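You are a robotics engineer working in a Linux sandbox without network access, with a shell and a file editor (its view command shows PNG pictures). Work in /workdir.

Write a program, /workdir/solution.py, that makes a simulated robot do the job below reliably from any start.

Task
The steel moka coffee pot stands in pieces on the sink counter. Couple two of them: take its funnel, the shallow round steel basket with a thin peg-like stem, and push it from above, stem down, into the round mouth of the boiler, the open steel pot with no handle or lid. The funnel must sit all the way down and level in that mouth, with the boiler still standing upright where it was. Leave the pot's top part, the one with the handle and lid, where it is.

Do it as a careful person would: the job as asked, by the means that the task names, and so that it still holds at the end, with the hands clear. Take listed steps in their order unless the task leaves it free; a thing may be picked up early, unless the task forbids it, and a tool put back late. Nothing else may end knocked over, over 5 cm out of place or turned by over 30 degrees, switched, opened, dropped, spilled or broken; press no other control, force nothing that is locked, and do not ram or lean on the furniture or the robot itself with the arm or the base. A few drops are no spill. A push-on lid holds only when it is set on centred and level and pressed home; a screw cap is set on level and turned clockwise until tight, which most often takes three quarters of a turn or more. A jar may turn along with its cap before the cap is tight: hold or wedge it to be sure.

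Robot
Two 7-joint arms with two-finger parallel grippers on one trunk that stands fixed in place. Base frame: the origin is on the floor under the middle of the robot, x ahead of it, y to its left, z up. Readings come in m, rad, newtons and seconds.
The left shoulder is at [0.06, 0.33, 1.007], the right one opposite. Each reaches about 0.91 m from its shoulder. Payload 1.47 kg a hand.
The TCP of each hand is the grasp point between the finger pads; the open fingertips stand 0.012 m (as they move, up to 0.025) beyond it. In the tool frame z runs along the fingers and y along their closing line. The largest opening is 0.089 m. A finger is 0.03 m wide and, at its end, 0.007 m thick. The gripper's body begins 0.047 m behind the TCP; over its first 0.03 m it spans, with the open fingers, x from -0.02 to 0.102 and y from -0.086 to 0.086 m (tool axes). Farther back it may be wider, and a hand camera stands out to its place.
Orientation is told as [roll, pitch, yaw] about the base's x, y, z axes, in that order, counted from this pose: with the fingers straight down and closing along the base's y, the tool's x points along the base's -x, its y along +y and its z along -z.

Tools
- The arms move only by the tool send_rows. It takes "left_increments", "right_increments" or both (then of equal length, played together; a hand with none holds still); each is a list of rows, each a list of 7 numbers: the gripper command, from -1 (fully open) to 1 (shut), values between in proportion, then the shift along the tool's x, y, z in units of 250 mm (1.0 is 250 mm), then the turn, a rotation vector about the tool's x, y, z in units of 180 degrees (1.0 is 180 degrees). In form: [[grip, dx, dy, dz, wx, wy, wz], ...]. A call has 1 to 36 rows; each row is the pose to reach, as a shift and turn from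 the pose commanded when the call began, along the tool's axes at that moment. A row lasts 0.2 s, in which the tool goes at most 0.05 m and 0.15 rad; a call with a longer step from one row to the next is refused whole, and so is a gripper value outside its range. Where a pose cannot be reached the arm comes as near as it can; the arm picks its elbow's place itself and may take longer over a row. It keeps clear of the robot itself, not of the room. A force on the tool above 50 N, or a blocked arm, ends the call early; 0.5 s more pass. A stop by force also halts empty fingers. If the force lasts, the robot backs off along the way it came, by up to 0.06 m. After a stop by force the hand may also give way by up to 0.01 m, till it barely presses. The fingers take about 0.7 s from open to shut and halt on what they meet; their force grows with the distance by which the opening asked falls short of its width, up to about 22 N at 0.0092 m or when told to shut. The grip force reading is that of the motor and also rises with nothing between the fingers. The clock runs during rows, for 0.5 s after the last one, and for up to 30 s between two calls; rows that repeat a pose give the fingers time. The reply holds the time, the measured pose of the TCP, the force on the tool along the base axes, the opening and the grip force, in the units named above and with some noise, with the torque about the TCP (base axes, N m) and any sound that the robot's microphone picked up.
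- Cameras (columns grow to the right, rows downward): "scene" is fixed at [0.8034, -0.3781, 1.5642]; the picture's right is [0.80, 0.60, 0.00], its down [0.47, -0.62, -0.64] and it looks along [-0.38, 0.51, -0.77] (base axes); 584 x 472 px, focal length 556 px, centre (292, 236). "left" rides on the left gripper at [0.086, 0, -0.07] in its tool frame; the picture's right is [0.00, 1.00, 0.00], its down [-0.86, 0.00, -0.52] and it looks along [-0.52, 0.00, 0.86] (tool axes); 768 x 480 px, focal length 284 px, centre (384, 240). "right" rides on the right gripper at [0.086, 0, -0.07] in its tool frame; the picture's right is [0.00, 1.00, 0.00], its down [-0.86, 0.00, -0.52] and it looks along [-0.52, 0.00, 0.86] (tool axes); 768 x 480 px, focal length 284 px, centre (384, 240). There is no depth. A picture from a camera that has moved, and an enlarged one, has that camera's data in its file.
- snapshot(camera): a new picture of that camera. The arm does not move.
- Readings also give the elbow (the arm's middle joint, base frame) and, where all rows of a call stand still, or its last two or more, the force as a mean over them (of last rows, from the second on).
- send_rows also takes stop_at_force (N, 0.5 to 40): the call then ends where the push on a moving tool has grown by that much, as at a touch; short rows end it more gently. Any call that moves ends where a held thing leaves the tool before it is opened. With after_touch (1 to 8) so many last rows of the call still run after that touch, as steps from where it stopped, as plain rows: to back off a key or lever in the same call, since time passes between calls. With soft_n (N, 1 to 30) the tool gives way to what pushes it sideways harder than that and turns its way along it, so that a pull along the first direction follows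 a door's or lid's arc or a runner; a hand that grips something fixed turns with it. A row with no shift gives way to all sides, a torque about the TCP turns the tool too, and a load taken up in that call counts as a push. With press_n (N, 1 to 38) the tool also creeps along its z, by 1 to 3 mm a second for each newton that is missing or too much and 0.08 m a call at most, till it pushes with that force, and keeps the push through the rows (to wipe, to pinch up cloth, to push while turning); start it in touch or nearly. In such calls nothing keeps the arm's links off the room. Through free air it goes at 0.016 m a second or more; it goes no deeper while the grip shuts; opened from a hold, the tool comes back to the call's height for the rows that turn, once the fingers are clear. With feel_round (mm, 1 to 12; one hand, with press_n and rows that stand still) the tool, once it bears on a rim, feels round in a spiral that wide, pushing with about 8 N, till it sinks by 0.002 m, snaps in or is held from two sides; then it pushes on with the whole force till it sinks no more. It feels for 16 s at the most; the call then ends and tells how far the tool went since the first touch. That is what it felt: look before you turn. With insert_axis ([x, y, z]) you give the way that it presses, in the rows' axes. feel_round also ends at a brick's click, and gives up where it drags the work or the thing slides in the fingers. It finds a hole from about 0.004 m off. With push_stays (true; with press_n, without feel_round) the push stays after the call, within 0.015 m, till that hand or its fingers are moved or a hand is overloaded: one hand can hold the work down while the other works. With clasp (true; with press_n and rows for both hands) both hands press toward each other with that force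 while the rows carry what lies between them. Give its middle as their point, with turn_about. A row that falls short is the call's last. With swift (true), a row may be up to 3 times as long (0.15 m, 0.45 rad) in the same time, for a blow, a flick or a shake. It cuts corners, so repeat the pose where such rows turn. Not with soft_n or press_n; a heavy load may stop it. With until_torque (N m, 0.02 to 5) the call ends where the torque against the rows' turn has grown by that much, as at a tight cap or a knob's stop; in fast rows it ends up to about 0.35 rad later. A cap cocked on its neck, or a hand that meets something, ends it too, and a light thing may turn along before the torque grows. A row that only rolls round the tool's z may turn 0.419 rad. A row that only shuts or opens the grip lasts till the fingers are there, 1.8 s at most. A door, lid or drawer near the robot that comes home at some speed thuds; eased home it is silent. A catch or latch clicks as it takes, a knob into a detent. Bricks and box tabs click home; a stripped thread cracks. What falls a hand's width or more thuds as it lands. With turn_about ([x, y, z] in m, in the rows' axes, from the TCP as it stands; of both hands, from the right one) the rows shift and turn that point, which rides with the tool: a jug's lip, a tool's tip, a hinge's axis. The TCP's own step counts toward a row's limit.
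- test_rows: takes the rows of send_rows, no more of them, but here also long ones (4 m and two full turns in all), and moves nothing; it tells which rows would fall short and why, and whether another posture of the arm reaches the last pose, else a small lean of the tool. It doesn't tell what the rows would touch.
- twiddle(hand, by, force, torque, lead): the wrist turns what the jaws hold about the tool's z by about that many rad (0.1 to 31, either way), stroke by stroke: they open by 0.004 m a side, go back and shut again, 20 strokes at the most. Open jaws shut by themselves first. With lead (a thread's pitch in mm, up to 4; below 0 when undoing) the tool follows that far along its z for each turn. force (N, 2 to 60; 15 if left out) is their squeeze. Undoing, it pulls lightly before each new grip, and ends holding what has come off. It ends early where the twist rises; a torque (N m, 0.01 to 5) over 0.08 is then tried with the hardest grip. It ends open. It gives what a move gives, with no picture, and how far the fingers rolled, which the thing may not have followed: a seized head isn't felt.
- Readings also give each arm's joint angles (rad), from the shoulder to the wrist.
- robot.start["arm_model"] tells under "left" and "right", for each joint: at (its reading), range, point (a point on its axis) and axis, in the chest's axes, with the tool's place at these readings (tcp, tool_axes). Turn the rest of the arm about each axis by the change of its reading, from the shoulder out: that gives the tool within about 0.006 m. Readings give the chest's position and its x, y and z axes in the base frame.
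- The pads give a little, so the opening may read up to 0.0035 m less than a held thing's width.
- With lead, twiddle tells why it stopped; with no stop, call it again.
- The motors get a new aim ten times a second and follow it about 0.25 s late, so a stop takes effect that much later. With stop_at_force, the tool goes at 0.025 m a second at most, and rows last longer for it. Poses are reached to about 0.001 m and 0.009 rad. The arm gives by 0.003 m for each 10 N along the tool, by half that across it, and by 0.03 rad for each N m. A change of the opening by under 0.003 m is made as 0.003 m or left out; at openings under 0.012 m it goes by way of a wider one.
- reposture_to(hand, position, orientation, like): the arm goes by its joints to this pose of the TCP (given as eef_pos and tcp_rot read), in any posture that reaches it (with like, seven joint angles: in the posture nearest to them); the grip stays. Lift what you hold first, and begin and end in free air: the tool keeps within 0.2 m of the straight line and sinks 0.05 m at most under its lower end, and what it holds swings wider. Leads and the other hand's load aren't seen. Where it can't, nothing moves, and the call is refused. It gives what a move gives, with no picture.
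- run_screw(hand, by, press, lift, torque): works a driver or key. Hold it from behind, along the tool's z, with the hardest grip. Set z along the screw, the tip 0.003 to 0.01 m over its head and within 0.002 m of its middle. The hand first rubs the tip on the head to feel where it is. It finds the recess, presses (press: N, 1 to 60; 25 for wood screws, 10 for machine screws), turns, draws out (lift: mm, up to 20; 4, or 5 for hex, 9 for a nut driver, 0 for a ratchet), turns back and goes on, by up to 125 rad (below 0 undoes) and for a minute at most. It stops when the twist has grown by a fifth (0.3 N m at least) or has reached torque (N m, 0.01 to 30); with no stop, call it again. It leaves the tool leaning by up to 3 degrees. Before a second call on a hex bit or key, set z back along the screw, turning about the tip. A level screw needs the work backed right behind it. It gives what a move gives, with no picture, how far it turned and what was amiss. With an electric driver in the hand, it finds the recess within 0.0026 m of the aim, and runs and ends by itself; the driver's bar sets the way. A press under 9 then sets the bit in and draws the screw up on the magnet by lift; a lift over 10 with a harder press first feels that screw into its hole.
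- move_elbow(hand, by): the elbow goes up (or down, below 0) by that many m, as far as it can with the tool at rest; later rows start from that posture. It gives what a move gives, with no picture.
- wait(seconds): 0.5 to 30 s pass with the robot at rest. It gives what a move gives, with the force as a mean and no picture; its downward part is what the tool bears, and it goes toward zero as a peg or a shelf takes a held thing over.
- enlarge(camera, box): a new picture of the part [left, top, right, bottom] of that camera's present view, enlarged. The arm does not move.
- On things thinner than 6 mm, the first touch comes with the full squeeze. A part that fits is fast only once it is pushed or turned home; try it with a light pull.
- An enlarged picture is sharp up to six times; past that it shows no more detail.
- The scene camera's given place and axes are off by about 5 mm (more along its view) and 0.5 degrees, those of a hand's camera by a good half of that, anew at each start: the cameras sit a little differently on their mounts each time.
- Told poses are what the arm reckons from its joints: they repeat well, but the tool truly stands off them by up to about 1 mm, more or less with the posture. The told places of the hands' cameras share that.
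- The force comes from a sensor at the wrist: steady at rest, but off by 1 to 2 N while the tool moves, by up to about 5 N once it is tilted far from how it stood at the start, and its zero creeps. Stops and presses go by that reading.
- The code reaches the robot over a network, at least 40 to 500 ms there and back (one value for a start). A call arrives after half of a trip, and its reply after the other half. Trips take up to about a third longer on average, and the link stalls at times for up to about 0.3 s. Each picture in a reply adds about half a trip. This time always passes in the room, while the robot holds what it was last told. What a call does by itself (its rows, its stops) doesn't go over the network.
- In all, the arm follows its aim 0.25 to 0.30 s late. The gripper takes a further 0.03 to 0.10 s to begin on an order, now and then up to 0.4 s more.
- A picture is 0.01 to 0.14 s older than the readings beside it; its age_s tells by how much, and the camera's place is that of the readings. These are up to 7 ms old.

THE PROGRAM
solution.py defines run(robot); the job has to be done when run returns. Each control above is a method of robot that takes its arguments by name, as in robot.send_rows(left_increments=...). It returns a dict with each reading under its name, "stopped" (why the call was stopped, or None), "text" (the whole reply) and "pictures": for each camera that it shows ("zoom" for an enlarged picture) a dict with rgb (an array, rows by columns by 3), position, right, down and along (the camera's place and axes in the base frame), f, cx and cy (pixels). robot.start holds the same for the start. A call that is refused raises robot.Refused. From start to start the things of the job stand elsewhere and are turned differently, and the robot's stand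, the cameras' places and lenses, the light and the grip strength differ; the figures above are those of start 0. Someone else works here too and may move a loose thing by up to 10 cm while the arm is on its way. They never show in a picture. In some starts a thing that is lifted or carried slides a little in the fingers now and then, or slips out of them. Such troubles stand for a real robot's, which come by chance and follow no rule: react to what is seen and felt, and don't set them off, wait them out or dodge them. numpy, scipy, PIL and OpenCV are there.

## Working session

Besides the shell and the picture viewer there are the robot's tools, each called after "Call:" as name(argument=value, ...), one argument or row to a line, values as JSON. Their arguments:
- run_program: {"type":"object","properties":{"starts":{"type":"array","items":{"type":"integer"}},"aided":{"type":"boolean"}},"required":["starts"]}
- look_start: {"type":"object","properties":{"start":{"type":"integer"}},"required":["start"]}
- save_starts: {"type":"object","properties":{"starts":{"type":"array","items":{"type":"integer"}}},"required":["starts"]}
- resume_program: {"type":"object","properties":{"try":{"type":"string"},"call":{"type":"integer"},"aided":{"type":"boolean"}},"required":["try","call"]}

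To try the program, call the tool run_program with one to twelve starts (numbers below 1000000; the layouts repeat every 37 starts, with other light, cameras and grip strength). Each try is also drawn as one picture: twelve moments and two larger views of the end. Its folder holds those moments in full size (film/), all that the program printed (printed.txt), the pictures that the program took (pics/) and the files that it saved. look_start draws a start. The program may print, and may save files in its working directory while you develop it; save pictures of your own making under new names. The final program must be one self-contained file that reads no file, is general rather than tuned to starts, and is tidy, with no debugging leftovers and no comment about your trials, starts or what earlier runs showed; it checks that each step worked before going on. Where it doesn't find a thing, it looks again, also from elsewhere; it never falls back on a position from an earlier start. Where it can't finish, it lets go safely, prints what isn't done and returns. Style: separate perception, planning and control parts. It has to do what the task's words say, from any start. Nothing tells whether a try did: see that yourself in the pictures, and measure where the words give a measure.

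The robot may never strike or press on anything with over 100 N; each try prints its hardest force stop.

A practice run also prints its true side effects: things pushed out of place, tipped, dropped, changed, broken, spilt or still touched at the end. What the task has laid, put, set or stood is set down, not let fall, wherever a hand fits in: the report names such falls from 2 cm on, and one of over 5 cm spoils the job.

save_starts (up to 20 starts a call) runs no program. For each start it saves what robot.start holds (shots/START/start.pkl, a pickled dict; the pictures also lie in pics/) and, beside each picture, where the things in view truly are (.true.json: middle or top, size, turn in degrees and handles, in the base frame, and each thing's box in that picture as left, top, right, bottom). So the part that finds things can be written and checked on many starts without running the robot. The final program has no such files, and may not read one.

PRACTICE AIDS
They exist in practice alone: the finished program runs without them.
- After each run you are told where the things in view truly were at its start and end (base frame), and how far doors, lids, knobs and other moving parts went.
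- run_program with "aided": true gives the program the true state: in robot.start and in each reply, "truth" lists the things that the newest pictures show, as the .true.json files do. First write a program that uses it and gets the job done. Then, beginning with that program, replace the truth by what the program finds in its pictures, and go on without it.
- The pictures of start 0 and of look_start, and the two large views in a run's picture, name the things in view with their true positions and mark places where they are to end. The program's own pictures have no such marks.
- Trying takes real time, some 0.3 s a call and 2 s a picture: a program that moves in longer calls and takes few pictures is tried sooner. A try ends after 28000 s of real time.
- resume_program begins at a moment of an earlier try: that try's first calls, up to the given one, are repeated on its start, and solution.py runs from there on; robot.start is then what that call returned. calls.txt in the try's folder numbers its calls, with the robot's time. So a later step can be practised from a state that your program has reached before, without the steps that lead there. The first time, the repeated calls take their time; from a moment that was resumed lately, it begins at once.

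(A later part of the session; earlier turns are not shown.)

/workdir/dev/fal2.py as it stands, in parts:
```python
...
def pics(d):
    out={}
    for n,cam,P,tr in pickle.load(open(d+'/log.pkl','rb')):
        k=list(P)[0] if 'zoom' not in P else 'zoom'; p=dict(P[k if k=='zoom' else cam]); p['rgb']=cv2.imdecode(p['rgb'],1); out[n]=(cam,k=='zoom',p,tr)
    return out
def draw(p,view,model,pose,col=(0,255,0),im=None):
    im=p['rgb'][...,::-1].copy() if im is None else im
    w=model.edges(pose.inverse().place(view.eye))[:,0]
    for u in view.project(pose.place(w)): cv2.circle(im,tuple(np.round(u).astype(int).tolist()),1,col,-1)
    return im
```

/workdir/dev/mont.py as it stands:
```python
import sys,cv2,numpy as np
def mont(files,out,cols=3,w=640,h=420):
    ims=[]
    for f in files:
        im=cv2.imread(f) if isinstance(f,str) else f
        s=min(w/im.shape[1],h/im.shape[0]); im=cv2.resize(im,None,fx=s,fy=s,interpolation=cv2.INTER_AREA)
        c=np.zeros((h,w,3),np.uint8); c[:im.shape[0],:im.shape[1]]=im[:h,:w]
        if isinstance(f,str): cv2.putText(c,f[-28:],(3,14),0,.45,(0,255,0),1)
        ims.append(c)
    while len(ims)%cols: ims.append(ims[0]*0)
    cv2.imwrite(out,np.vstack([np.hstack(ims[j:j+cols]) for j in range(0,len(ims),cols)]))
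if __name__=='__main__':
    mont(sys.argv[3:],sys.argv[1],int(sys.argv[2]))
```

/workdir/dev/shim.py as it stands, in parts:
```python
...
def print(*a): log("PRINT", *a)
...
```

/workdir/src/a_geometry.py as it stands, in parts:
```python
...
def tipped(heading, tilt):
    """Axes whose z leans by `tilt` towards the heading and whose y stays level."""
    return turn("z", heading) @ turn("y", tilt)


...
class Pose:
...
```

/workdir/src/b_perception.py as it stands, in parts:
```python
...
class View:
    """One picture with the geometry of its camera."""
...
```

```bash
cd /workdir && cat src/g_job.py; cat dev/build.sh dev/shim.py dev/x6.py dev/s2.py
```

```text
# ----------------------------------------------------------------------------------------------------
# The job
# ----------------------------------------------------------------------------------------------------

MOST_ATTEMPTS = 14
LEVEL_TILT = np.radians(5)
SHUT_FINGERTIP = np.array([-0.015, 0, 0.0245])


def other(hand):
    return HANDS[1 - HANDS.index(hand)]


class Job:
    def __init__(self, robot):
        self.arms, self.eyes = Arms(robot), Eyes(robot)
        self.hand = HANDS[0]
        self.room = self.held = None
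        self.tried_picks = []

    @property
    def tool(self):
        return self.arms.pose(self.hand)

    def do(self):
        for _ in range(MOST_ATTEMPTS):
            try:
                if self.attempt():
                    return
            except Setback as setback:
                print(f"Looking again, as {setback}.")
            self.let_go()
        raise Failure("several attempts did not get it there")

    def attempt(self):
        """Seats the funnel, unless it lies so that it must first be laid down another way. Tells whether it is seated."""
        funnel = self.survey()
        if flat_distance(funnel.at, self.room.boiler.at) > 0.02:
            plan = self.choose_plan(funnel)
            self.arms.move_both(self.paths(plan.hand, plan.path[:1]))
            if plan.seat is None:
                self.pick(funnel, plan)
                return False
            self.room.boiler = self.see(BOILER, self.room.boiler, 0.016)
            watch = Watch(self.eyes, (other(self.hand), "scene"), self.room.boiler)
            self.pick(funnel, plan)
            self.insert(plan.seat.axes, watch)
        self.push_home()
        return True

    def survey(self):
        """Finds the boiler and the sink, and returns the funnel's pose."""
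        for place, aside in zip(LOOKOUTS, ((0, 0, 0), (0.02, 0.08, 0), (-0.02, -0.08, 0))):
            self.arms.move_both(self.ways_to_lookout(place))
            views = [self.eyes.look(camera) for camera in (*HANDS, "scene")]
            sink, boiler = find_sink(views), self.eyes.search(views, BOILER, UPRIGHT_BOILER)
            self.room = Room(sink, boiler) if boiler and sink is not None else None
            funnel = self.room and (self.find_standing(views) or self.find_fallen(aside))
            if funnel:
                return funnel
        raise Failure(f"the {'funnel' if self.room else 'sink' if boiler else 'boiler'} was not found")

    def ways_to_lookout(self, place):
        return {hand: way_to_lookout(hand, self.arms.pose(hand), self.arms.wrist_angle(hand), place) for hand in HANDS}

    def paths(self, hand, path):
        """One hand's path, with the other hand going out of its way."""
        return {hand: path, other(hand): [watch_post(other(hand), self.room.boiler)]}

    def find_standing(self, views):
        """The quick search from afar, for a funnel that no hand has been at yet."""
        return None if self.tried_picks else self.eyes.search(views, FUNNEL, UPRIGHT_FUNNEL)

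    def find_fallen(self, aside):
        sightings = []
        for tools, corners in self.room.landing_areas(aside):
            sightings.append(fit_fallen_funnel([self.look_from(tool) for tool in tools], corners))
        seen = best_of(sightings, 1)[0]
        may_be_boilers_rim = flat_distance(seen.pose.at, self.room.boiler.at) < 0.02
        return seen.pose if seen.score > (SURE_SCORE if may_be_boilers_rim else FAIR_SCORE) else None

    def look_from(self, tool):
        self.arms.send(self.paths("left", [tool]))
        return self.eyes.look("left")

    def choose_plan(self, funnel):
        for plan in islice(plans(self.room, funnel, self.tried_picks), 150):
            if self.arms.can_follow(self.paths(plan.hand, plan.path)):
                self.hand = plan.hand
                self.tried_picks.append(plan.pick)
                return plan
        raise Failure("no hand can take it where it is")

    def see(self, model, guess, reach, tilts=False):
        seen = self.eyes.track(self.eyes.look(self.hand), model, [guess], reach, reach / 2, tilts)
        if seen.score < SURE_SCORE:
            raise Setback(f"the {model.name} is not where it was expected")
        return seen.pose

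    def pick(self, funnel, plan):
        hand, aim = self.hand, plan.pick
        self.arms.move(hand, lifted(aim))
        try:
            self.descend(backed_off(aim, CARRY_HEIGHT))
            for far, near, reach in ((CARRY_HEIGHT, 0.05, 0.013), (0.05, 0, 0.005)):
                seen = self.see(FUNNEL, funnel, reach, tilts=funnel.tilt > 0)
                funnel, aim = seen, following(aim, funnel, seen)
                self.descend(backed_off(aim, far), backed_off(aim, near))
            self.held = self.tool.inverse() @ funnel
            self.arms.grip(hand, SHUT)
            self.check_width(plan.grasp.width)
        except Setback:
            self.arms.grip(hand, OPEN)
            raise
        self.arms.move(hand, backed_off(aim, CARRY_HEIGHT), lifted(aim), step=0.025)
        self.check_width(plan.grasp.width)

    def descend(self, *path):
        self.arms.creep(self.hand, *path)
        self.arms.check_arrival(self.hand, path[-1])

    def check_width(self, width):
        if abs(self.arms.width(self.hand) - width) > 0.007:
            raise Setback("the funnel is not between the fingers")

    def check_hold(self):
        """Measures how the funnel sits in the fingers, and returns its pose in the room."""
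        self.check_width(2 * FUNNEL_BORE)
        guesses = [self.tool @ pose for pose in slid_poses(self.held)]
        seen = self.eyes.track(self.eyes.look(self.hand), FUNNEL, guesses, 0.006, 0.004, True)
        if seen.score < FAIR_SCORE:
            raise Setback("the funnel is not seen in the fingers")
        self.held = self.tool.inverse() @ seen.pose
        return seen.pose

    def is_lined_up(self):
        funnel, boiler = self.check_hold(), self.room.boiler
        foot = funnel.at - FUNNEL_HEIGHT * funnel.z
        return flat_distance(funnel.at, boiler.at) < 0.0018 and flat_distance(foot, boiler.at) < 0.0028

    def insert(self, axes, watch):
        """Lowers the funnel into the boiler until the fingers meet the boiler's rim, and lets go of it there."""
        hand, seat = self.hand, Pose(self.room.boiler.at, axes)
        self.check_hold()
        self.arms.move(hand, holding(self.held, seat.shifted(CARRY_HEIGHT * UP)), step=0.035)
        self.check_hold()
        if not watch.sees_no_change():
            raise Setback("the boiler has been moved")
        for _ in range(6):
            aim = holding(self.held, seat)
            aim = aim.at_height(max(seat.at[2] + fingertip_drop(aim, 0.018), aim.at[2]) + 0.008)
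            if not self.arms.creep(hand, aim.at_height(self.tool.at[2]), aim):
                self.arms.move(hand, self.tool.shifted(0.01 * UP))
                self.check_hold()
            elif self.is_lined_up() and self.arms.touch(hand, 0.016, force=3):
                self.arms.move(hand, self.tool.shifted(0.001 * UP))
                if self.is_lined_up():
                    self.arms.grip(hand, OPEN)
                    return
        raise Setback("the funnel does not go into the boiler")

    def look_into_boiler(self):
        """Rises over the boiler, and returns the pose of the funnel in it."""
        boiler = self.room.boiler
        self.arms.move(self.hand, self.tool.at_height(max(self.tool.at[2], boiler.at[2] + 0.05)),
                       above(self.hand, boiler.at, 0.075), step=0.025)
        view = self.eyes.look(self.hand)
        boiler = self.eyes.track(view, BOILER, [boiler], 0.015, 0.004)
        funnel = self.eyes.track(view, FUNNEL, [boiler.pose], 0.006, tilts=True)
        if min(boiler.score, funnel.score) < SURE_SCORE or flat_distance(funnel.pose.at, boiler.pose.at) > 0.0055:
            raise Setback("the funnel is not seen in the boiler")
        self.room.boiler = boiler.pose
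        return funnel.pose

    def press(self, funnel):
        """Pushes on the floor of the basket with shut fingers. Tells whether that floor is all the way down."""
        hand = self.hand
        self.arms.grip(hand, SHUT)
        aim = above(hand, funnel.at, 0)
        aim = aim.shifted(-aim.axes @ SHUT_FINGERTIP)
        self.arms.move(hand, aim.shifted(0.02 * UP), step=0.012)
        touched = self.arms.touch(hand, 0.055, force=6)
        depth = funnel.at[2] - self.tool.place(SHUT_FINGERTIP)[2]
        self.arms.move(hand, aim.shifted(0.04 * UP), step=0.02)
        self.arms.grip(hand, OPEN)
        return touched and depth > BASKET_DEPTH - 0.005

    def push_home(self):
        funnel = self.look_into_boiler()
        for _ in range(3):
            is_down = self.press(funnel)
            funnel = self.look_into_boiler()
            if is_down and funnel.tilt < LEVEL_TILT:
                return
        raise Failure("it stays " + ("tilted" if is_down else "high") + " in the boiler's mouth when pushed")

    def carry_to_free_spot(self):
        hand = self.hand
        self.arms.move(hand, lifted(self.tool), step=0.025)
        views = [self.eyes.look(camera) for camera in (other(hand), "scene")]
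        self.room.boiler = self.eyes.search(views, BOILER, UPRIGHT_BOILER) or self.room.boiler
        for path in islice(ways_down(self.room, hand, self.held), 20):
            if self.arms.can_follow({hand: path}):
                self.arms.move(hand, *path[:-1], step=0.035)
                self.descend(path[-1].shifted(0.025 * UP))
                return

    def let_go(self):
        """Lays down what the hand still holds, and raises the open hand."""
        hand = self.hand
        if self.arms.holds_something(hand):
            try:
                self.carry_to_free_spot()
            except Setback as setback:
                print(f"The free spot was not reached, as {setback}.")
        if self.arms.holds_something(hand):
            self.arms.touch(hand, self.tool.at[2] - COUNTER_HEIGHT + SINK_DEPTH, force=3)
            self.arms.grip(hand, OPEN)
        self.arms.send({hand: [lifted(self.tool)]}, step=0.02)
        self.arms.grip(hand, OPEN)

    def withdraw(self):
        self.arms.send(self.ways_to_lookout(LOOKOUTS[0]))


def run(robot):
    job = Job(robot)
    try:
        job.do()
        print("The funnel sits all the way down and level in the boiler.")
    except (Failure, robot.Refused) as failure:
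        print(f"Not done: the funnel is not seated in the boiler, as {failure}.")
        job.let_go()
    job.withdraw()
#!/bin/bash
# build.sh            -> final program;  build.sh dev [extra.py] -> with logging shim
cd /workdir; cat src/*.py > solution.py
if [ "$1" = dev ]; then [ -n "$2" ] && cat $2 >> solution.py; cat dev/shim.py >> solution.py; fi
python -m py_compile solution.py && wc -l solution.py


# ---- dev shim ----
import pickle, builtins, traceback
np.set_printoptions(suppress=True, precision=4, linewidth=200)
_trace = open('trace.txt', 'w')
def log(*a): builtins.print(*a, file=_trace, flush=True)
def print(*a): log("PRINT", *a)
TRUTH = {}; LOG = []; SAVE = globals().get('SAVE', False)
def _truth(r):
    for x in r.get('truth') or []:
        if 'centre' in x and x['name'] in ('moka funnel', 'moka pot'): TRUTH[x['name'][5]] = x
def _t(k):
    x = TRUTH.get(k)
    return f"{k}{x['centre']} t{x['tilt']}" if x else ''
class Spy:
    def __init__(s, robot): s.r = robot; s.start = robot.start; s.Refused = robot.Refused; s.n = 0; _truth(robot.start)
    def __getattr__(s, name):
        def call(**kw):
            r = getattr(s.r, name)(**kw); _truth(r); s.n += 1
            if name in ('send_rows', 'reposture_to'):
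                for h in HANDS:
                    if h + '_increments' in kw or kw.get('hand') == h:
                        log(s.n, f"t={r['clock']:.1f}", h[0], len(kw.get(h + '_increments', [])), np.array(r[h + '_eef_pos']), 'F', r[h + '_force'], 'w', r[h + '_gripper_width'], r[h + '_gripper_force'], _t('f'), _t('p'), (r['stopped'] or '')[:90], 'REACH' if 'out of reach' in r['text'] else '', *[l for l in r['text'].split('\n') if 'sound' in l.lower()][:1])
            elif SAVE and r.get('pictures'):
                LOG.append((s.n, kw.get('camera'), {k: dict(p, rgb=cv2.imencode('.png', p['rgb'])[1]) for k, p in r['pictures'].items()}, dict(TRUTH)))
            return r
        return call
_track = Eyes.track
def _tr(self, view, model, guesses, *a, **k):
    s = _track(self, view, model, guesses, *a, **k); camera = view.camera; x = TRUTH.get('f' if model is FUNNEL else 'p')
    e = ((s.pose.at - s.pose.z * (.043 if model is FUNNEL else .045) - x['centre']) * 1e3).round(1) if x else ''
    log('   ', self.robot.n, 'see', camera, model.name, round(s.score, 2), s.pose.at, 'tilt', round(np.degrees(angle_between(s.pose.z, UP)), 1), 'err', e)
    return s
Eyes.track = _tr
_fff = fit_fallen_funnel
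def fit_fallen_funnel(views, corners):
    s = _fff(views, corners); log('FALLEN', round(s.score, 2), s.pose.at, 'tilt', round(np.degrees(s.pose.tilt)), 'err', int(1e3 * np.linalg.norm(s.pose.at - .043 * s.pose.z - TRUTH['f']['centre']))); return s
_choose = Job.choose_plan
def _ch(self, funnel):
    n = self.arms.robot.n; P = _choose(self, funnel); h = P.grasp.held
    log('PLAN', P.hand, 'direct' if P.seat else 'regrasp', 'w', P.grasp.width, 'alpha', int(np.degrees(np.arctan2(h.z[0], -h.z[2]))), 'head', int(np.degrees(np.arctan2(P.pick.axes[0, 1], -P.pick.axes[1, 1]))), 'lean', int(np.degrees(np.arcsin(P.pick.axes[2, 0]))), 'slant', int(np.degrees(np.arcsin(P.pick.axes[2, 1]))), 'tests', self.arms.robot.n - n, 'at', (funnel.at - self.room.sink + [.643, .343, .85]).round(2), _t('f'))
    return P
Job.choose_plan = _ch
_run = run
def run(robot):
    try: _run(Spy(robot))
    except Exception: log(traceback.format_exc()); raise
    finally:
        log('END', _t('f'), _t('p'))
        if SAVE: pickle.dump(LOG, open('log.pkl', 'wb'))

SAVE = True
_insert = Job.insert
def _drop(self, *a):
    Job.insert = _insert
    arms = self.arms; s = arms.robot.start
    rng = np.random.default_rng(int(abs(s["left_eef_pos"][0] * 1e4 + s["right_eef_pos"][2] * 1e6)))
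    t = self.tool; at = t.at * [1, 1, 0]; u = rng.random()
    if self.hand == "left" and u < 0.4: at = (self.room.sink + [rng.uniform(-.09, .05), rng.uniform(-.14, -.0), 0]) * [1, 1, 0]
    elif u > .75: at = (at + self.room.boiler.at * [1, 1, 0]) / 2
    arms.send({self.hand: [t.shifted(at - t.at * [1, 1, 0]), Pose(at + (0.95 + (rng.uniform(0.01, .1) if u < .75 else .1)) * UP, Rotation.from_rotvec(rng.normal(0, .15, 3)).as_matrix() @ t.axes)]})
    arms.grip(self.hand, OPEN); arms.robot.wait(seconds=2)
    raise Setback("INJECTED DROP")
Job.insert = _drop
import sys,glob,re
for d in sorted(glob.glob(f'runs/{sys.argv[1]}_start*'),key=lambda d:int(d.split('start')[1])):
    L=open(d+'/trace.txt').read().split('\n'); out=[]; F=[]
    for l in L:
        if l.startswith('FALLEN'): F.append(l.split()[1]+('*' if int(l.split()[-1])<15 else ''))
        elif l.startswith('PLAN'):
            m=re.match(r'PLAN (.)\w+ (\w+) w ([\d.]+) alpha (\S+) head (\S+) lean (\S+) slant (\S+) tests (\d+) at \[(.*?)\].* t(\d+)',l)
            kind='direct' if m[2]=='direct' else {'0.069':'basket','0.025':'pinch'}.get(m[3],'stem')
            out.append(f"{'/'.join(F)} {m[1]}-{kind} a{m[4]} h{m[5]} l{m[6]} s{m[7]}{' n'+m[8] if m[8]!='1' else ''} @{','.join(m[9].split())} t{m[10]}".strip()); F=[]
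        elif l.startswith(('PRINT','Traceback')) or 'Error' in l:
            if 'sits all' in l: continue
            out.append('/'.join(F)+' '+('INJ' if 'INJECTED' in l else 'SLIP' if 'left the tool' in l else '!'+l[6:140].replace('Looking again, as ',''))); F=[]
        elif l.startswith('END'):
            m=re.match(r'END f\[(.*?)\] t(\d+) p\[(.*?)\] t(\d+)',l)
            if m: f,p=eval(m[1]),eval(m[3]); dx=((f[0]-p[0])**2+(f[1]-p[1])**2)**.5; out.append(('OK' if dx<.005 and f[2]-p[2]<.0035 and int(m[2])<=3 else 'FAIL '+m[1])+f' t{m[2]} dz{(f[2]-p[2])*1e3:.0f} dx{dx*1e3:.0f}')
    print(d[9:],[l.split()[1] for l in L if ' t=' in l][-1],' |'.join(out))
```

```bash
cd /workdir; ls runs | tail -20; ls shots | wc -l; cat dev/fal2.py; cat dev/x8.py; python dev/s2.py 024
```

```text
022_start141
023_start130
023_start131
023_start132
023_start134
023_start137
023_start138
023_start139
023_start141
024_start131
024_start137
024_start139
024_start142
024_start143
024_start144
024_start145
024_start146
025_start142
026_start142
027_start142
37
import sys,time,pickle,glob,re; sys.path.insert(0,'dev')
exec(''.join(open(f).read() for f in sorted(glob.glob('src/[a-e]_*.py'))))
from mont import mont
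np.set_printoptions(suppress=True, precision=4, linewidth=200)
def pics(d):
    out={}
    for n,cam,P,tr in pickle.load(open(d+'/log.pkl','rb')):
        k=list(P)[0] if 'zoom' not in P else 'zoom'; p=dict(P[k if k=='zoom' else cam]); p['rgb']=cv2.imdecode(p['rgb'],1); out[n]=(cam,k=='zoom',p,tr)
    return out
def draw(p,view,model,pose,col=(0,255,0),im=None):
    im=p['rgb'][...,::-1].copy() if im is None else im
    w=model.edges(pose.inverse().place(view.eye))[:,0]
    for u in view.project(pose.place(w)): cv2.circle(im,tuple(np.round(u).astype(int).tolist()),1,col,-1)
    return im

SAVE = True
def _drop(self, *a):
    arms = self.arms; s = arms.robot.start
    rng = np.random.default_rng(int(abs(s["left_eef_pos"][0] * 1e4 + s["right_eef_pos"][2] * 1e6)))
    t = self.tool; at = t.at * [1, 1, 0]; u = rng.random()
    if self.hand == "left" and u < 0.4: at = (self.room.sink + [rng.uniform(-.09, .05), rng.uniform(-.14, -.0), 0]) * [1, 1, 0]
    elif u > .75: at = (at + self.room.boiler.at * [1, 1, 0]) / 2
    arms.send({self.hand: [t.shifted(at - t.at * [1, 1, 0]), Pose(at + (0.95 + (rng.uniform(0.01, .1) if u < .75 else .1)) * UP, Rotation.from_rotvec(rng.normal(0, .15, 3)).as_matrix() @ t.axes)]})
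    arms.grip(self.hand, OPEN); arms.robot.wait(seconds=2)
    raise Setback("INJECTED DROP")
Job.insert = _drop
POINTS = [(-.09,-.30,.26),(-.17,-.17,.24),(-.18,-.45,.26),(-.02,-.16,.24),(-.13,0,.15),(-.05,-.09,.13),(-.06,.08,.13),(-.15,-.09,.13)]
def run(robot):
    job = Job(robot)
    try: job.attempt()
    except Setback as e: print(e)
    job.let_go(); job.arms.move_both(job.ways_to_lookout(LOOKOUTS[0])); LOG.clear()
    for p in POINTS:
        log("VP", job.arms.send(job.paths("left", [above("left", job.room.sink + p, 0)]))); robot.snapshot(camera="left")
    log("ERR", {k: v.tolist() for k, v in job.eyes.errors.items()}); log("SINK", job.room.sink.tolist())
start131 t=147.8 r-direct a35 h29 l35 s0 @0.53,0.02,0.94 t0 | INJ |0.72*/0.34 r-direct a50 h67 l-13 s13 @0.54,-0.03,0.89 t65 |OK t0 dz2 dx1
start137 t=372.6 l-direct a35 h-15 l35 s0 @0.56,0.09,0.94 t0 | INJ |0.75*/0.33 l-basket a100 h-54 l34 s0 @0.66,0.04,0.89 t65 |0.77*/0.32 l-basket a105 h-71 l39 s0 @0.65,0.05,0.89 t65 |0.73*/0.32 l-direct a29 h108 l-34 s0 @0.63,-0.01,0.89 t65 |OK t0 dz2 dx1
start139 t=188.2 l-direct a35 h-15 l35 s0 @0.73,0.11,0.93 t0 | INJ |0.46/0.7* l-direct a35 h75 l-29 s0 @0.62,0.34,0.76 t65 | SLIP |0.44/0.72* !Not done: the funnel is not seated in the boiler, as no hand can take it where it is. |FAIL 0.583, 0.262, 0.74 t70 dz-155 dx335
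start142 t=384.2 l-direct a35 h-15 l35 s0 @0.68,0.02,0.93 t0 | INJ |0.5/0.91* l-stem a-160 h39 l16 s-3 @0.57,0.29,0.72 t175 | SLIP |0.42/0.96* l-stem a-145 h19 l35 s0 @0.64,0.35,0.71 t180 | SLIP |0.43/0.61* l-direct a35 h136 l-33 s0 @0.7,0.3,0.75 t71 |OK t1 dz2 dx3
start143 t=282.5 l-direct a45 h-15 l45 s0 @0.75,0.05,0.93 t0 | INJ |0.72*/0.38 l-pinch a45 h-42 l51 s25 @0.74,-0.07,0.89 t64 |0.74*/0.37 r-direct a35 h122 l-29 s13 @0.56,0.04,0.89 t65 |OK t2 dz2 dx3
start144 t=153.8 r-direct a40 h29 l40 s0 @0.68,0.1,0.94 t0 | INJ |0.69*/0.38 r-direct a35 h-119 l-30 s0 @0.66,0.02,0.89 t65 |OK t0 dz2 dx3
start145 t=1063.9 r-direct a40 h29 l40 s0 @0.61,0.14,0.94 t0 | INJ |0.49/0.62* l-basket a89 h41 l25 s-13 @0.61,0.43,0.76 t65 |0.66*/0.36 r-direct a35 h-144 l-29 s0 @0.6,0.07,0.89 t65 | SLIP |0.48*/0.36 r-basket a100 h-32 l34 s0 @0.52,-0.16,0.89 t65 | SLIP |0.78*/0.35 r-stem a-145 h-21 l34 s0 @0.56,-0.16,0.85 t180 | SLIP |0.51/0.36 r-basket a135 h0 l34 s0 @0.41,-0.03,0.87 t65 | !the funnel is not between the fingers. |0.5/0.35 r-basket a115 h0 l14 s0 @0.41,-0.03,0.88 t65 | !the funnel is not between the fingers. |0.42*/0.36 r-direct a65 h0 l0 s-13 @0.53,-0.32,0.89 t65 | !the right hand fell short of its aim. |0.47/0.35 r-basket a135 h0 l34 s0 @0.42,0.12,0.89 t65 | !the funnel is not where it was expected. |0.43/0.34 r-basket a95 h0 l-5 s0 @0.41,-0.03,0.88 t65 | !the funnel is not where it was expected. |0.43/0.35 r-stem a130 h0 l29 s0 n7 @0.41,-0.03,0.87 t65 | !the funnel is not where it was expected. |0.43/0.34 r-basket a75 h-1 l-25 s0 n4 @0.41,-0.03,0.88 t65 | !the funnel is not where it was expected. |0.5/0.34 r-stem a109 h0 l10 s0 n7 @0.41,-0.03,0.88 t65 | !the funnel is not between the fingers. |0.5/0.36 r-stem a89 h0 l-9 s0 n13 @0.41,-0.03,0.88 t65 | !the funnel is not between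 the fingers. | !Not done: the funnel is not seated in the boiler, as several attempts did not get it there. |FAIL 0.635, -0.369, 0.874 t65 dz-21 dx132
start146 t=232.6 l-direct a35 h-15 l35 s0 @0.62,0.11,0.94 t0 | SLIP |0.72*/0.36 l-direct a35 h13 l35 s0 @0.62,0.11,0.94 t0 | INJ |0.65*/0.36 l-direct a55 h56 l-5 s26 @0.68,0.08,0.89 t65 |OK t0 dz2 dx2
```

```bash
cd /workdir && grep -n "FALLEN\|PLAN\|PRINT\|see " runs/024_start145/trace.txt | sed -n 60,130p | cut -c1-190; cat dev/mont.py
```

```text
202:    210 see right funnel 0.66 [ 0.5538 -0.0772  0.866 ] tilt 94.2 err [-124.1  291.6   -4.9]
204:    212 see right funnel 0.52 [ 0.5525 -0.0786  0.8556] tilt 92.0 err [-125.5  290.4  -16.9]
208:PRINT Looking again, as the funnel is not between the fingers.
213:    222 see left boiler 0.84 [ 0.745  -0.3052  0.934 ] tilt 0.0 err [-3.  -5.2 -6. ]
214:    223 see right boiler 0.91 [ 0.7494 -0.2996  0.9403] tilt 0.0 err [1.4 0.4 0.3]
215:    224 see scene boiler 0.76 [ 0.7403 -0.3046  0.9369] tilt 0.0 err [-7.7 -4.6 -3.1]
222:FALLEN 0.5 [ 0.5549 -0.0784  0.875 ] tilt 100 err 315
229:FALLEN 0.35 [0.6787 0.3138 0.7432] tilt 88 err 700
230:PLAN right regrasp w 0.069 alpha 115 head 0 lean 14 slant 0 tests 1 at [ 0.41 -0.03  0.88] f[0.635, -0.369, 0.874] t65
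235:    242 see right funnel 0.68 [ 0.5575 -0.0873  0.8701] tilt 102.2 err [-119.5  281.7    5.2]
237:    244 see right funnel 0.8 [ 0.5582 -0.0824  0.8635] tilt 110.0 err [-117.2  286.4    4.2]
241:PRINT Looking again, as the funnel is not between the fingers.
246:    254 see left boiler 0.86 [ 0.7452 -0.3051  0.9345] tilt 0.0 err [-2.8 -5.1 -5.5]
247:    255 see right boiler 0.9 [ 0.7492 -0.2996  0.9401] tilt 0.0 err [1.2 0.4 0.1]
248:    256 see scene boiler 0.76 [ 0.7402 -0.3048  0.9368] tilt 0.0 err [-7.8 -4.8 -3.2]
255:FALLEN 0.42 [ 0.6699 -0.3745  0.8911] tilt 66 err 4
262:FALLEN 0.36 [0.6796 0.3064 0.7483] tilt 89 err 692
263:PLAN right direct w 0.069 alpha 65 head 0 lean 0 slant -13 tests 1 at [ 0.53 -0.32  0.89] f[0.635, -0.369, 0.874] t65
266:    272 see right boiler 1.03 [ 0.7482 -0.2996  0.9401] tilt 0.0 err [0.2 0.4 0.1]
267:    273 see left boiler 0.0 [ 0.7482 -0.2996  0.9401] tilt 0.0 err [0.2 0.4 0.1]
268:    275 see scene boiler 0.79 [ 0.7403 -0.3048  0.9368] tilt 0.0 err [-7.7 -4.8 -3.2]
271:    279 see right funnel 0.83 [ 0.674  -0.3739  0.8927] tilt 64.2 err [ 0.6  0.  -0. ]
273:    281 see right funnel 0.78 [ 0.6741 -0.3737  0.8929] tilt 64.3 err [0.7 0.2 0.3]
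276:PRINT Looking again, as the right hand fell short of its aim.
281:    290 see left boiler 0.85 [ 0.7454 -0.305   0.9338] tilt 0.0 err [-2.6 -5.  -6.2]
282:    291 see right boiler 0.93 [ 0.7496 -0.2993  0.9405] tilt 0.0 err [1.6 0.7 0.5]
283:    292 see scene boiler 0.77 [ 0.7403 -0.3048  0.9368] tilt 0.0 err [-7.7 -4.8 -3.2]
290:FALLEN 0.47 [0.56   0.068  0.8886] tilt 100 err 453
297:FALLEN 0.35 [0.6793 0.3141 0.7458] tilt 88 err 700
298:PLAN right regrasp w 0.069 alpha 135 head 0 lean 34 slant 0 tests 1 at [0.42 0.12 0.89] f[0.635, -0.369, 0.874] t65
303:    310 see right funnel 0.63 [0.5551 0.0572 0.8789] tilt 95.0 err [-122.7  426.2    8.6]
305:    312 see right funnel 0.4 [0.5533 0.0517 0.8854] tilt 93.2 err [-124.6  420.8   13.8]
307:PRINT Looking again, as the funnel is not where it was expected.
312:    320 see left boiler 0.83 [ 0.7453 -0.3055  0.9339] tilt 0.0 err [-2.7 -5.5 -6.1]
313:    321 see right boiler 0.93 [ 0.7492 -0.2997  0.9404] tilt 0.0 err [1.2 0.3 0.4]
314:    322 see scene boiler 0.76 [ 0.7403 -0.3046  0.9369] tilt 0.0 err [-7.7 -4.6 -3.1]
321:FALLEN 0.43 [ 0.5553 -0.078   0.8763] tilt 101 err 315
328:FALLEN 0.34 [0.6797 0.2782 0.7495] tilt 89 err 666
329:PLAN right regrasp w 0.069 alpha 95 head 0 lean -5 slant 0 tests 1 at [ 0.41 -0.03  0.88] f[0.635, -0.369, 0.874] t65
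334:    340 see right funnel 0.27 [ 0.5558 -0.0767  0.8712] tilt 96.2 err [-122.   292.5    1.8]
336:PRINT Looking again, as the funnel is not where it was expected.
341:    348 see left boiler 0.8 [ 0.7453 -0.3056  0.9336] tilt 0.0 err [-2.7 -5.6 -6.4]
342:    349 see right boiler 0.91 [ 0.7494 -0.2997  0.9401] tilt 0.0 err [1.4 0.3 0.1]
343:    350 see scene boiler 0.78 [ 0.7402 -0.3049  0.9368] tilt 0.0 err [-7.8 -4.9 -3.2]
350:FALLEN 0.43 [ 0.5549 -0.0781  0.8746] tilt 100 err 315
357:FALLEN 0.35 [0.6782 0.3075 0.7406] tilt 88 err 696
358:PLAN right regrasp w 0.0126 alpha 130 head 0 lean 29 slant 0 tests 7 at [ 0.41 -0.03  0.87] f[0.635, -0.369, 0.874] t65
363:    374 see right funnel 0.34 [ 0.5651 -0.0636  0.887 ] tilt 102.2 err [-111.9  304.4   22.1]
365:PRINT Looking again, as the funnel is not where it was expected.
370:    382 see left boiler 0.81 [ 0.7457 -0.3054  0.9342] tilt 0.0 err [-2.3 -5.4 -5.8]
371:    383 see right boiler 0.9 [ 0.7495 -0.2995  0.9401] tilt 0.0 err [1.5 0.5 0.1]
372:    384 see scene boiler 0.76 [ 0.7402 -0.3048  0.9368] tilt 0.0 err [-7.8 -4.8 -3.2]
379:FALLEN 0.43 [ 0.5559 -0.0774  0.8767] tilt 100 err 316
386:FALLEN 0.34 [0.6792 0.2811 0.751 ] tilt 89 err 667
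387:PLAN right regrasp w 0.069 alpha 75 head -1 lean -25 slant 0 tests 4 at [ 0.41 -0.03  0.88] f[0.635, -0.369, 0.874] t65
392:    404 see right funnel 0.31 [ 0.5614 -0.0688  0.8696] tilt 104.0 err [-115.4  300.4    5.9]
394:PRINT Looking again, as the funnel is not where it was expected.
399:    412 see left boiler 0.83 [ 0.7449 -0.3045  0.9346] tilt 0.0 err [-3.1 -4.5 -5.4]
400:    413 see right boiler 0.92 [ 0.7492 -0.2994  0.9403] tilt 0.0 err [1.2 0.6 0.3]
401:    414 see scene boiler 0.78 [ 0.7402 -0.305   0.9367] tilt 0.0 err [-7.8 -5.  -3.3]
408:FALLEN 0.5 [ 0.5549 -0.0785  0.8759] tilt 99 err 315
415:FALLEN 0.34 [0.6788 0.3095 0.7433] tilt 88 err 696
416:PLAN right regrasp w 0.0126 alpha 109 head 0 lean 10 slant 0 tests 7 at [ 0.41 -0.03  0.88] f[0.635, -0.369, 0.874] t65
421:    438 see right funnel 0.64 [ 0.5532 -0.0646  0.8622] tilt 92.9 err [-124.7  304.5   -9.6]
423:    440 see right funnel 0.65 [ 0.5517 -0.0642  0.8655] tilt 89.5 err [-126.3  304.8   -8.9]
427:PRINT Looking again, as the funnel is not between the fingers.
432:    450 see left boiler 0.83 [ 0.7456 -0.3055  0.934 ] tilt 0.0 err [-2.4 -5.5 -6. ]
433:    451 see right boiler 0.92 [ 0.7489 -0.2995  0.9402] tilt 0.0 err [0.9 0.5 0.2]
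434:    452 see scene boiler 0.76 [ 0.7404 -0.3043  0.9372] tilt 0.0 err [-7.6 -4.3 -2.8]
441:FALLEN 0.5 [ 0.5552 -0.0786  0.8757] tilt 100 err 315
448:FALLEN 0.36 [0.6793 0.28   0.7496] tilt 89 err 667
import sys,cv2,numpy as np
def mont(files,out,cols=3,w=640,h=420):
    ims=[]
    for f in files:
        im=cv2.imread(f) if isinstance(f,str) else f
        s=min(w/im.shape[1],h/im.shape[0]); im=cv2.resize(im,None,fx=s,fy=s,interpolation=cv2.INTER_AREA)
        c=np.zeros((h,w,3),np.uint8); c[:im.shape[0],:im.shape[1]]=im[:h,:w]
        if isinstance(f,str): cv2.putText(c,f[-28:],(3,14),0,.45,(0,255,0),1)
        ims.append(c)
    while len(ims)%cols: ims.append(ims[0]*0)
    cv2.imwrite(out,np.vstack([np.hstack(ims[j:j+cols]) for j in range(0,len(ims),cols)]))
if __name__=='__main__':
    mont(sys.argv[3:],sys.argv[1],int(sys.argv[2]))
```

```bash
cd /workdir && sed -n 248,276p runs/024_start145/trace.txt | cut -c1-230; cat > dev/t20.py <<'E'
exec(open('dev/fal2.py').read())
P=pics('runs/024_start145')
ks=[k for k in P if 224<k<246]; print([(k,P[k][0],P[k][1]) for k in ks])
ims=[]
for k in [226,228,230,242,244]:
    if k in P:
        cam,z,p,tr=P[k]; v=View(cam,p,np.zeros(3))
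        im=draw(p,v,FUNNEL,Pose(np.array([.5549,-.0784,.875]),tipped(np.pi/2,np.radians(100))))
        ims.append(im)
mont(ims,'dev/o.png',2,768,480)
E
python dev/t20.py
```

```text
    256 see scene boiler 0.76 [ 0.7402 -0.3048  0.9368] tilt 0.0 err [-7.8 -4.8 -3.2]
257 t=564.4 l 12 [ 0.5869 -0.1576  1.12  ] F [0.3, 0.1, 0.2] w 0.0888 0.1 f[0.635, -0.369, 0.874] t65 p[0.748, -0.3, 0.895] t0  
257 t=564.4 r 12 [ 0.3604 -0.5002  1.2007] F [0.5, 0.1, 1.9] w 0.0883 0.0 f[0.635, -0.369, 0.874] t65 p[0.748, -0.3, 0.895] t0  
259 t=566.6 l 5 [ 0.647  -0.0068  1.12  ] F [0.0, -0.2, 0.2] w 0.0888 0.1 f[0.635, -0.369, 0.874] t65 p[0.748, -0.3, 0.895] t0  
259 t=566.6 r 5 [ 0.3603 -0.4998  1.1996] F [0.5, 0.2, 2.1] w 0.0883 0.2 f[0.635, -0.369, 0.874] t65 p[0.748, -0.3, 0.895] t0  
261 t=568.7 l 5 [0.5871 0.1432 1.1004] F [0.3, 0.0, 0.2] w 0.0888 0.0 f[0.635, -0.369, 0.874] t65 p[0.748, -0.3, 0.895] t0  
261 t=568.7 r 5 [ 0.3604 -0.4995  1.2004] F [0.6, 0.3, 1.8] w 0.0883 0.1 f[0.635, -0.369, 0.874] t65 p[0.748, -0.3, 0.895] t0  
FALLEN 0.42 [ 0.6699 -0.3745  0.8911] tilt 66 err 4
263 t=590.5 l 5 [0.7272 0.2035 0.9805] F [0.3, 0.0, 1.0] w 0.0888 0.1 f[0.635, -0.369, 0.874] t65 p[0.748, -0.3, 0.895] t0  
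263 t=590.5 r 5 [ 0.3599 -0.5005  1.1995] F [0.5, 0.1, 1.6] w 0.0883 0.1 f[0.635, -0.369, 0.874] t65 p[0.748, -0.3, 0.895] t0  
265 t=592.4 l 4 [0.636  0.2928 0.9998] F [0.0, 0.3, 0.5] w 0.0888 0.0 f[0.635, -0.369, 0.874] t65 p[0.748, -0.3, 0.895] t0  
265 t=592.4 r 4 [ 0.3604 -0.5002  1.2002] F [0.5, 0.2, 1.9] w 0.0883 0.0 f[0.635, -0.369, 0.874] t65 p[0.748, -0.3, 0.895] t0  
267 t=594.2 l 3 [0.7168 0.3741 0.9801] F [0.1, 0.0, 0.5] w 0.0888 0.0 f[0.635, -0.369, 0.874] t65 p[0.748, -0.3, 0.895] t0  
267 t=594.2 r 3 [ 0.3599 -0.4999  1.2002] F [0.7, 0.1, 2.2] w 0.0883 0.1 f[0.635, -0.369, 0.874] t65 p[0.748, -0.3, 0.895] t0  
FALLEN 0.36 [0.6796 0.3064 0.7483] tilt 89 err 692
PLAN right direct w 0.069 alpha 65 head 0 lean 0 slant -13 tests 1 at [ 0.53 -0.32  0.89] f[0.635, -0.369, 0.874] t65
270 t=607.8 l 12 [0.3589 0.4983 1.1991] F [0.3, 0.5, 0.4] w 0.0888 0.1 f[0.635, -0.369, 0.874] t65 p[0.748, -0.3, 0.895] t0  
270 t=607.8 r 12 [ 0.7479 -0.2985  1.0609] F [0.4, 0.4, 1.5] w 0.0883 0.1 f[0.635, -0.369, 0.874] t65 p[0.748, -0.3, 0.895] t0  
    272 see right boiler 1.03 [ 0.7482 -0.2996  0.9401] tilt 0.0 err [0.2 0.4 0.1]
    273 see left boiler 0.0 [ 0.7482 -0.2996  0.9401] tilt 0.0 err [0.2 0.4 0.1]
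    275 see scene boiler 0.79 [ 0.7403 -0.3048  0.9368] tilt 0.0 err [-7.7 -4.8 -3.2]
276 t=612.7 r 6 [ 0.6703 -0.4014  1.0076] F [0.1, -0.3, 0.3] w 0.0883 0.0 f[0.635, -0.369, 0.874] t65 p[0.748, -0.3, 0.895] t0  
277 t=613.7 r 1 [ 0.6708 -0.4033  1.0084] F [0.0, -0.2, 0.2] w 0.0883 0.0 f[0.635, -0.369, 0.874] t65 p[0.748, -0.3, 0.895] t0  
    279 see right funnel 0.83 [ 0.674  -0.3739  0.8927] tilt 64.2 err [ 0.6  0.  -0. ]
280 t=618.7 r 16 [ 0.6751 -0.3857  0.9422] F [0.1, -0.3, 0.5] w 0.0883 0.1 f[0.635, -0.369, 0.874] t65 p[0.748, -0.3, 0.895] t0  
    281 see right funnel 0.78 [ 0.6741 -0.3737  0.8929] tilt 64.3 err [0.7 0.2 0.3]
282 t=622.0 r 11 [ 0.6752 -0.3763  0.906 ] F [0.3, 0.3, -0.1] w 0.0883 0.0 f[0.635, -0.369, 0.874] t65 p[0.748, -0.3, 0.895] t0 stopped in row 11 (right hand): the force on the tool changed by as much as was asked; the 
283 t=623.0 r 1 [ 0.6747 -0.3777  0.9073] F [0.2, 0.4, 0.7] w 0.0883 0.1 f[0.635, -0.369, 0.874] t65 p[0.748, -0.3, 0.895] t0  
PRINT Looking again, as the right hand fell short of its aim.
[(226, 'left', False), (228, 'left', False), (230, 'left', False), (232, 'left', False), (234, 'left', False), (236, 'left', False), (241, 'right', False), (242, 'right', True), (244, 'right', False)]
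```

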